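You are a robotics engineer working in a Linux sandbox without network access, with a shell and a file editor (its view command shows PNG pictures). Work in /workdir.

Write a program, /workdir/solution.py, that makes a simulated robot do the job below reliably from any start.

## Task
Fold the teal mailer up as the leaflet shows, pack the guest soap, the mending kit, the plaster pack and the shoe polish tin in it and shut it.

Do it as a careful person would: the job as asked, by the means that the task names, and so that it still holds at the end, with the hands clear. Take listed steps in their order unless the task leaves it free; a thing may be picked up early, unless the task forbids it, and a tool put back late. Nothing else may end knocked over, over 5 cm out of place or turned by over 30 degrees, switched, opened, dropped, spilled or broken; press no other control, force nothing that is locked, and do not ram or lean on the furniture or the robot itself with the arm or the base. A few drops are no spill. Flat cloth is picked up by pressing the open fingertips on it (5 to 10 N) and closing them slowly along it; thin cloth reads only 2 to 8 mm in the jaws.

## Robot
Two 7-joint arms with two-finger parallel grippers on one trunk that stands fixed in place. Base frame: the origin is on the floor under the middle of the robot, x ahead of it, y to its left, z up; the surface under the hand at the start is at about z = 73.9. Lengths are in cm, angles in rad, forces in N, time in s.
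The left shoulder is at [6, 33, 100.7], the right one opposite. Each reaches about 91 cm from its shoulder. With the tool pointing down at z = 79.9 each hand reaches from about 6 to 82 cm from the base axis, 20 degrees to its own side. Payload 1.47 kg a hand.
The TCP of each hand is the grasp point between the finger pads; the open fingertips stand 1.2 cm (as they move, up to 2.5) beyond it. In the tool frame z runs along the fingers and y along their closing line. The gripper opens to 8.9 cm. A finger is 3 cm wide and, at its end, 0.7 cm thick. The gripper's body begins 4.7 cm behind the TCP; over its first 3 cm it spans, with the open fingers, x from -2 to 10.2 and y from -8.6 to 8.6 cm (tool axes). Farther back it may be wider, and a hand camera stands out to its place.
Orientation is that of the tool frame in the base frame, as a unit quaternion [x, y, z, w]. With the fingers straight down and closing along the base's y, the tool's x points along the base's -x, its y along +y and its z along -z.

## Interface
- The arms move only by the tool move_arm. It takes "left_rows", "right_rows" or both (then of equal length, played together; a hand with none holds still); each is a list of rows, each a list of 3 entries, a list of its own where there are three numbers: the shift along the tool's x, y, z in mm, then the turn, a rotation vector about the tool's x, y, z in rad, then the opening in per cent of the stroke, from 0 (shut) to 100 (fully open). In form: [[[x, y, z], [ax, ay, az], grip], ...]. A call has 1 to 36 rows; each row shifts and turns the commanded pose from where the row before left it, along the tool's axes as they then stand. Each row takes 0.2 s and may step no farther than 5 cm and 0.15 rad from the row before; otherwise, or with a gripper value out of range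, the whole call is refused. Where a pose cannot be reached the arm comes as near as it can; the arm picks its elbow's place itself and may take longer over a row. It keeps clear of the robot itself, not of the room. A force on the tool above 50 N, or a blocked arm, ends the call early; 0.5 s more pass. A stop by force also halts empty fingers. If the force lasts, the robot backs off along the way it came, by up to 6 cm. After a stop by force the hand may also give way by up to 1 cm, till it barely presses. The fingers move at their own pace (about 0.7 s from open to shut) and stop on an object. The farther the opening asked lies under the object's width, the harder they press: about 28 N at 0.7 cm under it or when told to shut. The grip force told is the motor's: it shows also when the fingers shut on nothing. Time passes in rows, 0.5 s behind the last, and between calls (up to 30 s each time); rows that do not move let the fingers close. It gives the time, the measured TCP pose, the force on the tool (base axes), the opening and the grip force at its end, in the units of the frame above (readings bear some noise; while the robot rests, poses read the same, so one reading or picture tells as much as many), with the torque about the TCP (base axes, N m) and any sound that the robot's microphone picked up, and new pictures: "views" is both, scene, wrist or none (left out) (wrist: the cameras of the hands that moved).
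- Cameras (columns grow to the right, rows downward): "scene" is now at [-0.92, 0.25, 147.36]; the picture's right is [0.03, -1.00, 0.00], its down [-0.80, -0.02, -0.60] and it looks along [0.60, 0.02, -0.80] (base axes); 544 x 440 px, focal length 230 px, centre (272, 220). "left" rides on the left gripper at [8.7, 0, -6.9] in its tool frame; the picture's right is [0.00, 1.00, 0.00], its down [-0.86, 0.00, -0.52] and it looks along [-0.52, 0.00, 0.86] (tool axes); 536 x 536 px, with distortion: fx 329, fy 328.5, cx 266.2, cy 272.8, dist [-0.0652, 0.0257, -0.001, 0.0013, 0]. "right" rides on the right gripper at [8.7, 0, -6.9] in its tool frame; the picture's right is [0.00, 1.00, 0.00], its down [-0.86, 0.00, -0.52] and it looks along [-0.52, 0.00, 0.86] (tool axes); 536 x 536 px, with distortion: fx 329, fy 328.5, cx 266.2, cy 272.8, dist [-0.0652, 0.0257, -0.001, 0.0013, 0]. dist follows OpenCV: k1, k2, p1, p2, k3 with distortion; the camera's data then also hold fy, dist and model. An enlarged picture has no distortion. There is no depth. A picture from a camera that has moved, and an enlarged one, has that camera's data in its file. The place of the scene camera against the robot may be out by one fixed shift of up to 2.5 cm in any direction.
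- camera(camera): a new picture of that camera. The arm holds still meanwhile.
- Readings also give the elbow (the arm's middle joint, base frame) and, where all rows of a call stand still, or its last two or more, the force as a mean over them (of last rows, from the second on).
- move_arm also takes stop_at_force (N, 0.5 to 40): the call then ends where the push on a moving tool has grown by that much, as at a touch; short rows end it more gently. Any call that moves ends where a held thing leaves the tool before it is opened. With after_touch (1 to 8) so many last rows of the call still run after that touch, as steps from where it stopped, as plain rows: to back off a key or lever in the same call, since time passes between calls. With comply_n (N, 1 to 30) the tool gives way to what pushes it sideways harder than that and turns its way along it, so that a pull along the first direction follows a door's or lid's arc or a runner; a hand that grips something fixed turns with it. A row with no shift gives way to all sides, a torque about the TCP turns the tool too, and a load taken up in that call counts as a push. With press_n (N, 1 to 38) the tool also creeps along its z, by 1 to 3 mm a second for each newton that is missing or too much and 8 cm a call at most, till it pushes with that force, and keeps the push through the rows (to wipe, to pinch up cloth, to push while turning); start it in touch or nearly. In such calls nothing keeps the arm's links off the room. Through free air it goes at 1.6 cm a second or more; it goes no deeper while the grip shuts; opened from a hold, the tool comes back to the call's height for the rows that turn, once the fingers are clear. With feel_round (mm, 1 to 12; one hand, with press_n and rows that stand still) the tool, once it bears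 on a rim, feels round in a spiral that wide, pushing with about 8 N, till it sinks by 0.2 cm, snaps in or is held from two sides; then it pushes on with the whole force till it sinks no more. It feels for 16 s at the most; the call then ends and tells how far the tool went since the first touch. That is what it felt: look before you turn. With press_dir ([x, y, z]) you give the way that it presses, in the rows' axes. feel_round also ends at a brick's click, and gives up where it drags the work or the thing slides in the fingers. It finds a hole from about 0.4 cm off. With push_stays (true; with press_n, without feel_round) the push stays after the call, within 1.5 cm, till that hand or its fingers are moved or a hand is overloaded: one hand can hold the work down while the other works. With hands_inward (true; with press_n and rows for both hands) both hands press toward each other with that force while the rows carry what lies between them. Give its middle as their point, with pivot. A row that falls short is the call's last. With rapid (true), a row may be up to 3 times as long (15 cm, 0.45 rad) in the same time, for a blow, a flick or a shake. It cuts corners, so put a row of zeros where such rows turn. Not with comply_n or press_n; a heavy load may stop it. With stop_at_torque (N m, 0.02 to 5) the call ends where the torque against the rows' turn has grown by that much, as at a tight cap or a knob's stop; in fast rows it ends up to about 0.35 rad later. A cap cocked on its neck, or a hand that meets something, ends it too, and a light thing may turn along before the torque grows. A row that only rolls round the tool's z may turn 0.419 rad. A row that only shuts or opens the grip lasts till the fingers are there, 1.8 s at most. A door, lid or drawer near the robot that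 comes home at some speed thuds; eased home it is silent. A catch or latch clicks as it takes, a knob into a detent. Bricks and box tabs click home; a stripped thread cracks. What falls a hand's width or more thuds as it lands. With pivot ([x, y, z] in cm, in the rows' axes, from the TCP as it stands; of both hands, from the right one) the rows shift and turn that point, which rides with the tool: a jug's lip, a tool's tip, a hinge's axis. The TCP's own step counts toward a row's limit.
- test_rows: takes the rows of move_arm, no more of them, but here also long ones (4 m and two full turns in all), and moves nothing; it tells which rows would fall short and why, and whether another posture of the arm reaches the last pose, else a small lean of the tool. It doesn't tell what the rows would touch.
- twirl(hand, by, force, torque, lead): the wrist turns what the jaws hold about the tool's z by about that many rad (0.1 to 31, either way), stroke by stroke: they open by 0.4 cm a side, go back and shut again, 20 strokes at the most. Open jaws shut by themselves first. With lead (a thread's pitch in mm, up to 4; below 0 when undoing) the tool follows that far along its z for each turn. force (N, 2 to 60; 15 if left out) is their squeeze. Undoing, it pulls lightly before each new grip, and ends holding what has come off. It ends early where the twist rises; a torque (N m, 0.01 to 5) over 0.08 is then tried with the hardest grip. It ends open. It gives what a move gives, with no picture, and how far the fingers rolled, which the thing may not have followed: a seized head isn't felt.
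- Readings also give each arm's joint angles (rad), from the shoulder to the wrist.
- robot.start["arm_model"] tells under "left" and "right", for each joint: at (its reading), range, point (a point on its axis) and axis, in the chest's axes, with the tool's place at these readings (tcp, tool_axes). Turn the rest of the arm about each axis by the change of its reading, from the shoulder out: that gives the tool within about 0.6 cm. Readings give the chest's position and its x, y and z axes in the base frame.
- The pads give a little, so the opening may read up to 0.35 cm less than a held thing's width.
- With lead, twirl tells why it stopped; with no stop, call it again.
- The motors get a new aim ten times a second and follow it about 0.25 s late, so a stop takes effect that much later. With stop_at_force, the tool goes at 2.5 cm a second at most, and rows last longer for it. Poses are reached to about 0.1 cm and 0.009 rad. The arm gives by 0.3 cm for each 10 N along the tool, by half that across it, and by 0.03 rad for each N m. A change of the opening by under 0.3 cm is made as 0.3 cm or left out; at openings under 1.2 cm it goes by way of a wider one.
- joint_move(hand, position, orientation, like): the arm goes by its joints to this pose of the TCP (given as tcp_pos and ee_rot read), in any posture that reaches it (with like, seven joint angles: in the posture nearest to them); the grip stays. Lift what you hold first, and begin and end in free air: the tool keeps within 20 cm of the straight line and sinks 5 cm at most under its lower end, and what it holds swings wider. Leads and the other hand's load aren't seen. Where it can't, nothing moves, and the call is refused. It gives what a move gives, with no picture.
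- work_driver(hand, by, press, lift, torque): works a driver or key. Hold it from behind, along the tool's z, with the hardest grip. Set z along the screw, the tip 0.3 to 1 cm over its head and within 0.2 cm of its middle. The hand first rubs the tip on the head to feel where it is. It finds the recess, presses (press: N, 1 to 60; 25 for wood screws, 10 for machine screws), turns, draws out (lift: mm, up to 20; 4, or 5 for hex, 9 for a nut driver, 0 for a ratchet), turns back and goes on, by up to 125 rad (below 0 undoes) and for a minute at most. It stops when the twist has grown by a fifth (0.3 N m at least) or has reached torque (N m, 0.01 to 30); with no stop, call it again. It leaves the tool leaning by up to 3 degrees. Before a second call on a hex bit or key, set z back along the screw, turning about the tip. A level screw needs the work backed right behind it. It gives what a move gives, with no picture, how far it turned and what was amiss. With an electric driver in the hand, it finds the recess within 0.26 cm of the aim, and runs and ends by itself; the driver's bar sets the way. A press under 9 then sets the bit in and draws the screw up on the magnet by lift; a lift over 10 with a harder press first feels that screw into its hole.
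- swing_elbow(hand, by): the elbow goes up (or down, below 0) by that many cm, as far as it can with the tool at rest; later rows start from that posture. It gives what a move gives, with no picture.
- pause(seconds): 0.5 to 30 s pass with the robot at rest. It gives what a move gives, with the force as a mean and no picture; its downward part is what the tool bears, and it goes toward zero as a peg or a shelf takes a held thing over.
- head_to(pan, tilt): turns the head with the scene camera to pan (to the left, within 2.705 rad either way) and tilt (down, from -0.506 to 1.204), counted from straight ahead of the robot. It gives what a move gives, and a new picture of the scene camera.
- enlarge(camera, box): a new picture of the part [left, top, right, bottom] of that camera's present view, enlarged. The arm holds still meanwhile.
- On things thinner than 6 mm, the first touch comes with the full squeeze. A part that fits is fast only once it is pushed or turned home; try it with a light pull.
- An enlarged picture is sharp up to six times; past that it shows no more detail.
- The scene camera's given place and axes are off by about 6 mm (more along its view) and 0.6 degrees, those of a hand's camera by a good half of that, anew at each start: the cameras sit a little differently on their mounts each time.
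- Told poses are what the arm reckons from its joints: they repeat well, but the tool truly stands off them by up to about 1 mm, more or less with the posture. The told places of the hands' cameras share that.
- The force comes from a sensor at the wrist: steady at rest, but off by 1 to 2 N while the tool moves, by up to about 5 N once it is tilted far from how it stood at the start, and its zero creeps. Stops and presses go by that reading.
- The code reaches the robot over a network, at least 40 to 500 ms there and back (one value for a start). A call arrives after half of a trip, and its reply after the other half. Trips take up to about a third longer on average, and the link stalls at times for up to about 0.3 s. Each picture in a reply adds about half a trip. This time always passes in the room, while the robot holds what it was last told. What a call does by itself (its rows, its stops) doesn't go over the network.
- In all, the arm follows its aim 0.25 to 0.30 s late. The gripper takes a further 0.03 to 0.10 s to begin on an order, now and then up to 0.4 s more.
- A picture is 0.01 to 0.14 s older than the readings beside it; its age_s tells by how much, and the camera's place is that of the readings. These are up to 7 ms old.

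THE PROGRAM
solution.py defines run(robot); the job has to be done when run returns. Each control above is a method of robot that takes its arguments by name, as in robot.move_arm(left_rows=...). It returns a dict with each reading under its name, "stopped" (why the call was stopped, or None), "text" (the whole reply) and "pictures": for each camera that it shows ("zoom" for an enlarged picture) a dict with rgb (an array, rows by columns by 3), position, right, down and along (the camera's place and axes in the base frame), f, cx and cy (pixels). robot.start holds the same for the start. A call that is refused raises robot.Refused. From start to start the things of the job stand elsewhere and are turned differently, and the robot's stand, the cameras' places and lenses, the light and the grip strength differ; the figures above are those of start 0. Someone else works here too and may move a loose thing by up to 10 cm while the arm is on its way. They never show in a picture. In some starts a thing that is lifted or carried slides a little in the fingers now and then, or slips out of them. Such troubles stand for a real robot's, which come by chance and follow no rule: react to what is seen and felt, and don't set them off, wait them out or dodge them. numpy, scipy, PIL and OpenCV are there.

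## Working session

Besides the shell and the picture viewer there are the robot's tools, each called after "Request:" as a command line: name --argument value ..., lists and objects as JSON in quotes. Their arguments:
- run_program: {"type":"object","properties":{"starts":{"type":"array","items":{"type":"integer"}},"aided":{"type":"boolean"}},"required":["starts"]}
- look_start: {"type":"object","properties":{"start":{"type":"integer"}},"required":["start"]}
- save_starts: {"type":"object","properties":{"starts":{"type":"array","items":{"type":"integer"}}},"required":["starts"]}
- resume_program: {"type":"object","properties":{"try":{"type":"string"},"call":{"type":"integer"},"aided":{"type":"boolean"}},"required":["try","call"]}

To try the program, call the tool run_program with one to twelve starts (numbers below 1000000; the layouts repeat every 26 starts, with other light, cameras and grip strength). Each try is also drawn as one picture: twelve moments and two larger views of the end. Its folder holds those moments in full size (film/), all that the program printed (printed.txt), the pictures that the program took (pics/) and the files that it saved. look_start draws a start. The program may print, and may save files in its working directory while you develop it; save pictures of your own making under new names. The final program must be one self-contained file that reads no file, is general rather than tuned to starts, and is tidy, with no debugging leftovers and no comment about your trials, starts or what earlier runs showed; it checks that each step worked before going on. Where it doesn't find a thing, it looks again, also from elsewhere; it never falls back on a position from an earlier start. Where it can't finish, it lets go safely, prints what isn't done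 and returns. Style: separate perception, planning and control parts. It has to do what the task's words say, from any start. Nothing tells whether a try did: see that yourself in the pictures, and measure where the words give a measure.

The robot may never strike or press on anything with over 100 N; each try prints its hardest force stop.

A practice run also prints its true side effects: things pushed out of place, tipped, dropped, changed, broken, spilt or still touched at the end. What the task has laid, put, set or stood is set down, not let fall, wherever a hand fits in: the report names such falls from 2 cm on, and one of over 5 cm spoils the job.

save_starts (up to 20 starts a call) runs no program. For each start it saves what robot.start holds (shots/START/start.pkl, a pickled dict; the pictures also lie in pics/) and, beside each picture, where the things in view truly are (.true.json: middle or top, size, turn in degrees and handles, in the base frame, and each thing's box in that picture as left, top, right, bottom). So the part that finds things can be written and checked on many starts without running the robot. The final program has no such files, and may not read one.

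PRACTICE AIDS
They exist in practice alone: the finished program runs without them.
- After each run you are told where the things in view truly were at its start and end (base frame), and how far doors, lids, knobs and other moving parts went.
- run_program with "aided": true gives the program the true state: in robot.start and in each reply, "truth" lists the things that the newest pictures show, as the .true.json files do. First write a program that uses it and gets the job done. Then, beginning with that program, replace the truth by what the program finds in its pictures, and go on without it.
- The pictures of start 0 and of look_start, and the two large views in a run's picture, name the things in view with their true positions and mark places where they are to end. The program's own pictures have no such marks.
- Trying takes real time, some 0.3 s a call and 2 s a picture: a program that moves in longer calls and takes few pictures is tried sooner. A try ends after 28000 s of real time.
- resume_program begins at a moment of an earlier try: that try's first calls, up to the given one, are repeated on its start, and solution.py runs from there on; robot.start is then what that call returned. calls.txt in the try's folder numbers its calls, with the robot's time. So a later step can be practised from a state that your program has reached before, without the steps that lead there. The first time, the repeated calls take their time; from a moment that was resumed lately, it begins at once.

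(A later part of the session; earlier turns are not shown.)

```bash
cd /workdir && cat src/10_geometry.py src/20_perception.py
```

```text
"""Folds the teal mailer, packs four small goods in it and shuts it.

Lengths are in cm and angles in degrees unless a name says otherwise. The mailer's own frame has its
origin on the table under the middle of its floor, u toward the lid, v to the left and z up.
"""
import re
from contextlib import suppress
from dataclasses import dataclass, replace
from functools import partial
from itertools import product

import cv2
import numpy as np
from scipy import ndimage
from scipy.optimize import least_squares
from scipy.spatial.transform import Rotation

# ======================================================================================================
# Geometry: the mailer, the hands and frames on the table
# ======================================================================================================

LEFT, RIGHT = 1, -1
HAND = {LEFT: "left", RIGHT: "right"}
UP = np.array([0.0, 0.0, 1.0])
SHOULDER = {hand: np.array([6.0, 33.0 * hand, 100.7]) for hand in HAND}
CARD = 0.3


def vec(*values):
    return np.array(values, float)


def unit(v):
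    return np.asarray(v, float) / np.linalg.norm(v)


def turn(axis, degrees):
    return cv2.Rodrigues(np.asarray(axis, float) * np.radians(degrees))[0]


def bearing_of(v):
    return np.degrees(np.arctan2(v[1], v[0]))


def apart(a, b):
    """Distance on the level, between points or arrays of them."""
    return np.linalg.norm((np.asarray(a) - b)[..., :2], axis=-1)


def wrap(degrees, period=360.0):
    return (degrees + period / 2) % period - period / 2


@dataclass(frozen=True)
class Panel:
    """One stiff piece of the blank, as it lies flat: its crease and its outline in (u, v)."""
    parent: object
    crease: tuple
    axis: tuple
    outline: tuple


def _both_halves(half):
    return tuple(half) + tuple((u, -v) for u, v in reversed(half))


def _cut_pattern():
    panels = {
        "floor": Panel(None, (5.4, 0), (0, 1), _both_halves([(-5.4, 9.58), (5.4, 9.58)])),
        "front": Panel("floor", (-5.4, 0), (0, 1), _both_halves(
            [(-10.45, 0.3), (-10.8, 0.85), (-11.45, 1.05), (-11.45, 9.24), (-5.4, 9.24)])),
        "back": Panel("floor", (5.4, 0), (0, -1), _both_halves([(5.4, 9.24), (11.52, 9.24)])),
        "lid": Panel("back", (11.52, 0), (0, -1), _both_halves([(11.52, 8.4), (21.96, 8.4)])),
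        "tuck": Panel("lid", (21.96, 0), (0, -1), _both_halves(
            [(21.96, 7.9), (25.2, 7.9), (26.2, 7.6), (27.0, 6.8), (27.35, 5.7)])),
    }
    ear = [(5.7, 9.24), (5.7, 13.6), (6.1, 14.05), (9.8, 14.05), (11.1, 11.65), (11.3, 9.24)]
    wing = [(11.75, 8.4), (11.9, 9.4), (12.5, 10.6), (13.6, 11.8), (16.1, 13.55), (19.5, 13.55), (21.25, 8.4)]
    for side in (LEFT, RIGHT):
        for name, parent, crease, outline in (
                ("front ear", "front", 9.24, [(-u, v) for u, v in reversed(ear)]),
                ("back ear", "back", 9.24, ear),
                ("wing", "lid", 8.4, wing),
                ("outer", "floor", 9.58, [(-5.55, 9.58), (-5.55, 15.68), (5.55, 15.68), (5.55, 9.58)]),
                ("top", ("outer", side), 15.68, [(-5.15, 15.68), (-5.15, 16.35), (5.15, 16.35), (5.15, 15.68)]),
                ("inner", ("top", side), 16.35, [(-5.15, 16.35), (-4.8, 22.05), (4.8, 22.05), (5.15, 16.35)])):
            points = tuple((u, side * v) for u, v in outline[::side])
            panels[name, side] = Panel(parent, (0, side * crease), (side, 0), points)
    return panels


def along(outline, step=0.4):
    """Points that follow a closed outline, and its outward normal at each."""
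    corners = np.array(outline, float)
    sense = np.sign(cv2.contourArea(corners.astype(np.float32), oriented=True))
    points, normals = [], []
    for start, end in zip(corners, np.roll(corners, -1, axis=0)):
        count = int(np.linalg.norm(end - start) / step) + 1
        points += [start + (end - start) * (index + 0.5) / count for index in range(count)]
        normals += [unit((end - start)[::-1] * (1, -1)) * sense] * count
    return np.array(points), np.array(normals)


PANELS = _cut_pattern()
RIMS = {name: along(panel.outline) for name, panel in PANELS.items()}


def panel_frames(folds):
    """Rotation and shift that take each panel from the flat blank to where these crease angles put it."""
    frames = {None: (np.eye(3), np.zeros(3))}
    for name, panel in PANELS.items():
        rot, shift = frames[panel.parent]
        bend = turn((*panel.axis, 0), folds.get(name, 0.0))
        crease = vec(*panel.crease, CARD / 2)
        frames[name] = rot @ bend, shift + rot @ (crease - bend @ crease)
    del frames[None]
    return frames


@dataclass(frozen=True)
class Pose:
    """A hand: the point midway between its fingertips, its tool axes and its opening."""
    tip: np.ndarray
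    rot: np.ndarray
    width: float = 0.0

    @property
    def tcp(self):
        return self.tip - self.rot[:, 2] * finger_reach(self.width)

    @property
    def lowest(self):
        """The height of the lowest corner of the shut fingertips."""
        return self.tip[2] + np.min(SHUT_TIP @ self.rot[2])

    def shifted(self, by):
        return replace(self, tip=self.tip + by)

    def backed(self, by):
        return self.shifted(-self.rot[:, 2] * by)

    def opened(self, width):
        return replace(self, width=width)

    def turned(self, about, axis, degrees):
        rot = turn(axis, degrees)
        return replace(self, tip=about + rot @ (self.tip - about), rot=rot @ self.rot)


def finger_reach(width):
    """How far the fingertips stand beyond the TCP; they swing on 5.5 cm links."""
    return np.sqrt(5.5 ** 2 - (width / 2 - 0.89) ** 2) - 3.0


def attitude(lean_x, lean_y, heading):
    """Tool axes with the wrist leaning so far toward x and y, and the camera on the side of the heading."""
    return turn((-lean_y, lean_x, 0), 1.0) @ turn(UP, heading) @ np.diag([1.0, -1.0, -1.0])


def lean_and_heading(pose, hand):
    """The reverse of attitude, with the heading inside the span that this hand's wrist can roll through."""
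    back = -pose.rot[:, 2]
    lean = back[:2] / max(np.hypot(*back[:2]), 1e-9) * np.degrees(np.arccos(np.clip(back[2], -1, 1)))
    camera = turn((-lean[1], lean[0], 0), -1.0) @ pose.rot[:, 0]
    middle = bearing_of(pose.tip - SHOULDER[hand]) - 15.0 * hand
    return vec(*lean, middle + wrap(bearing_of(camera) - middle))


def wrist_joint(pose, toward):
    """It lies behind the tool and beside its axis, on the side where the arm comes from."""
    axis = pose.rot[:, 2]
    inward = toward - pose.tcp
    return pose.tcp - 24.7 * axis + 7.6 * unit(inward - axis * (inward @ axis))


def stretch(pose, hand):
    return np.linalg.norm(wrist_joint(pose, SHOULDER[hand]) - SHOULDER[hand])


def hand_boxes(width):
    """Boxes in the tool frame that enclose a hand: its camera first, then its body, links and fingers."""
    half, tip = width / 2, finger_reach(width)
    boxes = [((3.7, 10.8), (-1.6, 1.6), (-13.0, -6.2)), ((-3.9, 3.9), (-5.1, 5.1), (-32.0, -4.7)),
             ((-6.2, -3.7), (-1.8, 1.8), (-13.0, -8.3))]
    for side in (1, -1):
        for thick, reach, rise, length in ((1.8, min(half + 5.4, 8.8), 5.4, 3), (1.8, half + 3, 4, 2), (1.6, half + 1.4, 0, 4)):
            boxes.append(((-thick, thick), sorted((side * half * (rise == 0), side * reach)), (tip - rise - length, tip - rise)))
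    return np.array(boxes)


def hand_hulls(pose):
    return [np.array(list(product(*box))) @ pose.rot.T + pose.tcp for box in hand_boxes(pose.width) + (-0.15, 0.15)]


def forearm_hulls(pose, elbow):
    ball = 6.5 * np.array([unit(way) for way in product((-1, 0, 1), repeat=3) if any(way)])
    return [middle + ball for middle in np.linspace(wrist_joint(pose, elbow), elbow, 7)]


def hand_meets(pose, points):
    """Whether any of the points lies in the hand, or in its way as it comes along its axis."""
    local, boxes = ((points - pose.tcp) @ pose.rot)[:, None], hand_boxes(pose.width)
    return bool(np.any(np.all((local < boxes[..., 1]) & (local > boxes[..., 0] - (0, 0, 8)), axis=-1)))


SHUT_TIP = np.array([(a * x, b * y, z) for x, y, z in ((1.5, 0.65, 0.0), (0.6, 1.3, -0.85))
                     for a in (1, -1) for b in (1, -1)])


@dataclass(frozen=True)
class Site:
    """A frame on the table. With side = RIGHT it is mirrored, so that v counts outward on that side."""
    origin: np.ndarray
    yaw: float
    side: int = LEFT

    def on(self, side):
        return replace(self, side=side)

    def direction(self, u, v, z):
        return turn(UP, self.yaw) @ vec(u, self.side * v, z)

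    def point(self, u, v, z):
        return self.origin + self.direction(u, v, z)

    def local(self, point):
        return (np.asarray(point) - self.origin) @ turn(UP, self.yaw) * (1, self.side, 1)

    def rot(self, aim):
        lean_u, lean_v, heading = aim
        return turn(UP, self.yaw) @ attitude(lean_u, self.side * lean_v, self.side * heading)

    def pose(self, at, aim, width=0.0):
        return Pose(self.point(*at), self.rot(aim), width)

    def against(self, panel, spot, folds, aim, gap=0.0, inside=False):
        """Shut fingertips that touch a panel's outside (or inside) at a spot of the flat blank."""
        rot, shift = panel_frames(folds)[panel]
        yaw = turn(UP, self.yaw)
        point = self.origin + yaw @ (rot @ vec(spot[0], self.side * spot[1], CARD * inside) + shift)
        normal = yaw @ rot[:, 2] * (1 if inside else -1)
        tool = self.rot(aim)
        return Pose(point + normal * (gap - np.min(SHUT_TIP @ tool.T @ normal)), tool)

    def pinching(self, panel, spot, folds, bearing, camera):
        """Jaws shut on a panel, with their tips at a spot of the flat blank.

        The wrist lies in the panel's plane, at a bearing from u toward v as the blank lies flat; the camera is
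        a quarter turn further on (1) or back (-1).
        """
        rot, shift = panel_frames(folds)[panel]
        yaw = turn(UP, self.yaw)
        point = self.origin + yaw @ (rot @ vec(spot[0], self.side * spot[1], CARD / 2) + shift)
        wrist, lens = (yaw @ rot @ turn(UP, self.side * angle)[:, 0] for angle in (bearing, bearing + 90 * camera))
        return Pose(point, np.column_stack([lens, np.cross(lens, wrist), -wrist]))


@dataclass(frozen=True)
class Mailer:
    """Where the mailer lies and how far each crease is folded."""
    site: Site
    folds: dict

    @property
    def walled(self):
        return all(self.folds.get(("outer", side), 0) > 80 for side in HAND)

    def encloses(self, point):
        return self.walled and np.all(np.abs(self.site.local(point)[:2]) < (6.2, 10.4))

    def moved(self, x, y, yaw):
        return replace(self, site=Site(self.site.origin + vec(x, y, 0), self.site.yaw + yaw))

    def refolded(self, changes):
        return replace(self, folds={**self.folds, **changes})

    def frames(self):
        yaw = turn(UP, self.site.yaw)
        return {name: (yaw @ rot, self.site.origin + yaw @ shift)
                for name, (rot, shift) in panel_frames(self.folds).items()}

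    def faces(self, eye=UP * 1000):
        """The outline of each panel on the side that is turned to the eye."""
        return [np.insert(PANELS[name].outline, 2, CARD * ((eye - shift) @ rot[:, 2] > 0), axis=1) @ rot.T + shift
                for name, (rot, shift) in self.frames().items()]

    def cloud(self):
        """Points all over the card."""
        rings = [(np.insert(RIMS[name][0] * part + RIMS[name][0].mean(axis=0) * (1 - part), 2, CARD / 2, axis=1), frame)
                 for name, frame in self.frames().items() for part in (1.0, 0.65, 0.3)]
        return np.vstack([ring @ rot.T + shift for ring, (rot, shift) in rings])


@dataclass(frozen=True)
class Place(Site):
    """The frame under a good, with u along it. After a fall the good may stand on its narrow side."""
    standing: bool = False


@dataclass(frozen=True)
class Good:
    """A thing to pack: its size, its colours with the least share of each, and the least sharpness of its edges."""
    name: str
    length: float
    breadth: float
    height: float
    colours: tuple
    sharpness: float = 0.3

    @property
    def round(self):
        return self.length == self.breadth

    def rims(self, place):
        """Points round the good's two broad faces, and the outward normal of its side at each."""
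        u, v = self.length / 2, self.breadth / 2
        corners = [(u * np.cos(angle), v * np.sin(angle)) for angle in np.radians(range(0, 360, 15))]
        rim, outward = (np.insert(part, 2, 0, axis=1)
                        for part in along(corners if self.round else [(u, v), (-u, v), (-u, -v), (u, -v)], 0.3))
        rot = turn(UP, place.yaw) @ turn((1, 0, 0), 90 * place.standing)
        middle = place.origin + UP * (v if place.standing else self.height / 2)
        return middle + np.array([rim + UP * self.height * half for half in (-0.5, 0.5)]) @ rot.T, outward @ rot.T

    def cloud(self, place):
        rims = self.rims(place)[0]
        return np.vstack([np.vstack(rims * part + rims.mean(axis=1, keepdims=True) * (1 - part)) for part in (1.1, 0.7, 0.3)])


# Colours are ranges of how much pinker, yellower and lighter than the table's wood something is.
WOOD = (-0.16, 0.12), (-0.1, 0.22), (-0.8, 0.45)
PINK = (0.23, 0.9), (-0.6, -0.1), (-1.0, 0.6)
YELLOW = (-2.0, -0.25), (0.25, 2.0), (-1.0, 0.6)
WHITE = (0.0, 0.23), (-0.6, -0.1), (-0.6, 0.9)
RED = (0.23, 2.0), (-0.6, 0.2), (-1.5, 0.6)
BLACK = (-0.4, 0.4), (-0.6, 0.3), (-4.0, -0.65)
GLARE = (0.0, 0.4), (-0.7, -0.1), (-1.0, 0.9)
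SOAP = Good("guest soap", 5.6, 3.8, 1.8, ((PINK, 0.4),))
KIT = Good("mending kit", 6.2, 4.0, 1.7, ((YELLOW, 0.4),))
PLASTERS = Good("plaster pack", 6.4, 3.6, 1.7, ((WHITE, 0.3), (RED, 0.012)))
TIN = Good("shoe polish tin", 4.8, 4.8, 1.7, ((BLACK, 0.17), (GLARE, 0.0)), 0.48)
GOODS = SOAP, KIT, PLASTERS, TIN


# ======================================================================================================
# Perception: what the pictures show
# ======================================================================================================


@dataclass(frozen=True)
class View:
    """A picture without distortion, its camera (axes: right, down, along) and where the hands and elbows stood."""
    camera: str
    rgb: np.ndarray
    position: np.ndarray
    axes: np.ndarray
    focal: np.ndarray
    centre: np.ndarray
    hands: dict
    elbows: dict

    @staticmethod
    def of(camera, picture, hands, elbows):
        focal, centre = vec(picture["f"], picture.get("fy", picture["f"])), vec(picture["cx"], picture["cy"]) - 0.5
        rgb = np.ascontiguousarray(picture["rgb"], np.uint8)
        if picture.get("dist") is not None:
            matrix = np.array([[focal[0], 0, centre[0]], [0, focal[1], centre[1]], [0, 0, 1]])
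            rgb = cv2.undistort(rgb, matrix, vec(*picture["dist"]))
        axes = np.array([picture[name] for name in ("right", "down", "along")], float)
        return View(camera, rgb, vec(*picture["position"]), axes, focal, centre, hands, elbows)

    def corrected(self, error):
        """With the camera shifted and turned (cm and degrees, in its own axes) to where it truly sits."""
        return replace(self, position=self.position + error[:3] @ self.axes, axes=turn(error[3:], -1.0) @ self.axes)

    def project(self, points):
        seen = (np.asarray(points) - self.position) @ self.axes.T
        return seen[..., :2] / np.maximum(seen[..., 2:], 0.5) * self.focal + self.centre

    def scale(self, point):
        """Pixels to the cm at this point."""
        return self.focal[0] / max((point - self.position) @ self.axes[2], 5.0)

    def hidden(self):
        """The pixels that the hands and forearms cover."""
        hulls = []
        for hand, pose in self.hands.items():
            parts = hand_hulls(pose) + forearm_hulls(pose, self.elbows[hand])
            in_front = [hull for hull in parts if np.mean((hull - self.position) @ self.axes[2]) > 3]
            hulls += hand_hulls(pose)[1:] if HAND[hand] == self.camera else in_front
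        return fill(self.rgb.shape, [cv2.convexHull(self.project(hull).astype(np.float32)) for hull in hulls])

    def sample(self, image, points):
        pixels = self.project(points)
        return ndimage.map_coordinates(image, [pixels[..., 1], pixels[..., 0]], order=1, mode="nearest")


@dataclass(frozen=True)
class Plan:
    """A square grid on a level plane; rows run along x and columns along y."""
    middle: np.ndarray
    half: float
    cell: float

    def points(self):
        ticks = np.arange(-self.half, self.half + 1e-6, self.cell)
        return self.middle + np.stack(np.broadcast_arrays(ticks[:, None], ticks[None, :], 0.0), axis=-1)

    def picture(self, view):
        pixels = view.project(self.points()).astype(np.float32)
        smooth = cv2.GaussianBlur(view.rgb, (0, 0), max(0.5, 0.4 * self.cell * view.scale(self.middle)))
        return cv2.remap(smooth, pixels, None, cv2.INTER_LINEAR)

    def share(self, view, mask):
        return cv2.remap(mask.astype(np.float32), view.project(self.points()).astype(np.float32), None, cv2.INTER_LINEAR)

    def cover(self, polygons):
        size = int(round(2 * self.half / self.cell)) + 1
        return fill((size, size), [(np.asarray(p) - self.middle + self.half)[:, 1::-1] / self.cell for p in polygons])


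def fill(shape, polygons):
    mask = np.zeros(shape[:2], np.uint8)
    for polygon in polygons:
        cv2.fillPoly(mask, [np.round(polygon * 16).astype(np.int32)], 1, shift=4)
    return mask > 0


def depth_in(mask):
    return cv2.distanceTransform(mask.astype(np.uint8), cv2.DIST_L2, cv2.DIST_MASK_PRECISE)


def rim_distance(mask):
    """Pixels from the mask's rim, below zero inside it."""
    return cv2.GaussianBlur(np.where(mask, 0.5 - depth_in(mask), np.minimum(depth_in(~mask), 999) - 0.5), (0, 0), 0.8)


def without_gaps(mask, radius):
    return depth_in(depth_in(~mask) <= radius) > radius


def teal_in(rgb):
    red, green, blue = np.moveaxis(cv2.GaussianBlur(rgb.astype(np.float32), (0, 0), 0.7), -1, 0)
    return (np.minimum(green, blue) - red) / (np.minimum(green, blue) + red + 24) > 0.13


def silhouette(view, mailer):
    return fill(view.rgb.shape, [view.project(face) for face in mailer.faces(view.position)])


class Outline:
    """Compares the rim of the teal in one view with that of a supposed mailer."""

    def __init__(self, view, mailer):
        self.scale = view.scale(mailer.site.origin)
        self.teal = without_gaps(teal_in(view.rgb), 0.3 * self.scale)
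        self.distance = rim_distance(self.teal) / self.scale
        self.open = depth_in(np.pad(~view.hidden()[1:-1, 1:-1], 1))
        self.rim = {}

    def trace(self, view, mailer):
        """Picks the points of the panels that lie on the silhouette's rim; card that is seen edge-on shows no teal."""
        around = without_gaps(~without_gaps(silhouette(view, mailer), 0.4 * self.scale), 0.4 * self.scale)
        off_rim = np.abs(rim_distance(around))
        for name, (rot, shift) in mailer.frames().items():
            points = np.insert(RIMS[name][0], 2, CARD * ((view.position - shift) @ rot[:, 2] > 0), axis=1)
            placed = points @ rot.T + shift
            self.rim[name] = points[(view.sample(self.open, placed) > 5) & (view.sample(off_rim, placed) < 1.4)]

    def gaps(self, view, mailer):
        points = [self.rim[name] @ rot.T + shift for name, (rot, shift) in mailer.frames().items()]
        return view.sample(self.distance, np.vstack(points))

    def match(self, view, mailer):
        """The share of the supposed rim that the picture bears out."""
        self.trace(view, mailer)
        gaps = np.abs(self.gaps(view, mailer))
        return np.sum(gaps < 0.15 + 1.5 / self.scale) / max(len(gaps), 80)


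def spot_mailer(view, last, radius, swing):
    """A first idea of where the mailer is, from trying its shape at every place and turn this near to the last."""
    plan = Plan(last.site.origin, 80, 1.0)
    teal, near = teal_in(plan.picture(view)).astype(np.float32), apart(plan.points(), plan.middle) < radius
    best = (-np.inf, None)
    for yaw in last.site.yaw + np.arange(-swing, swing, 6):
        rays = [face - view.position for face in Mailer(Site(plan.middle, yaw), last.folds).faces(view.position)]
        drop = (plan.middle - view.position)[2]
        shadow = replace(plan, half=45).cover([view.position + ray * drop / ray[:, 2:] for ray in rays])
        pattern = (2.0 * shadow - (depth_in(~shadow) < 4)).astype(np.float32)
        score = np.where(near, cv2.filter2D(teal, -1, pattern, borderType=cv2.BORDER_CONSTANT), -np.inf) - 0.4 * shadow.sum()
        if score.max() > best[0]:
            best = score.max(), Site(plan.points()[np.unravel_index(score.argmax(), score.shape)], yaw)
    return replace(last, site=best[1])


def tempered(gaps, slack):
    """Gaps for a least-squares fit, in which those well over the slack count for little."""
    return np.sign(gaps) * slack * np.sqrt(np.log1p((gaps / slack) ** 2))


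def settle(misfits, start):
    return start + least_squares(lambda x: misfits(start + x), np.zeros(len(start)), ftol=1e-4, max_nfev=30).x


def fit_mailer(views, guess, creases=()):
    """Fits place, turn and the named creases to the views; also gives how well they then match."""
    outlines = [(Outline(view, guess), view) for view in views]

    def build(values):
        angles = {name: np.clip(guess.folds.get(name, 0) + 8 * change, -25, 110) for name, change in zip(creases, values[3:])}
        return guess.moved(values[0], values[1], values[2] * 4).refolded(angles)

    def misfits(values, slack):
        gaps = [outline.gaps(view, build(values)) - 0.04 * blur for (outline, view), blur in zip(outlines, values[-len(views):])]
        return np.r_[tempered(np.concatenate(gaps), slack), 0.1 * values]

    values = np.zeros(3 + len(creases) + len(views))
    for slack in (1.5, 0.5, 0.2, 0.1):
        for outline, view in outlines:
            outline.trace(view, build(values))
        values = settle(partial(misfits, slack=slack), values)
    if np.hypot(*values[:2]) > 12 or abs(values[2]) > 10:
        return guess, 0.0
    return build(values), np.percentile([outline.match(view, build(values)) for outline, view in outlines], 75)


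CAMERA_PLAY = {"scene": (1.5, 0.6), "left": (0.3, 0.35), "right": (0.3, 0.35)}


def calibrate(views, guess):
    """How each camera sits on its mount, such that all views agree on one flat blank; also that blank."""
    outlines = [Outline(view, guess) for view in views]
    play = np.repeat(list(CAMERA_PLAY.values()), 3, axis=1)

    def build(values):
        errors = dict(zip(CAMERA_PLAY, values[3:21].reshape(3, 6) * play))
        return errors, guess.moved(*values[:3]), [view.corrected(errors[view.camera]) for view in views]

    def misfits(values, slack):
        _, blank, corrected = build(values)
        gaps = [outline.gaps(view, blank) - 0.1 * blur for outline, view, blur in zip(outlines, corrected, values[21:])]
        return np.r_[tempered(np.concatenate(gaps), slack), 0.2 * values[3:]]

    values = np.zeros(21 + len(views))
    for slack in (2.0, 0.6, 0.2, 0.1):
        _, blank, corrected = build(values)
        for outline, view in zip(outlines, corrected):
            outline.trace(view, blank)
        values = settle(partial(misfits, slack=slack), values)
    return build(values)[:2]
```

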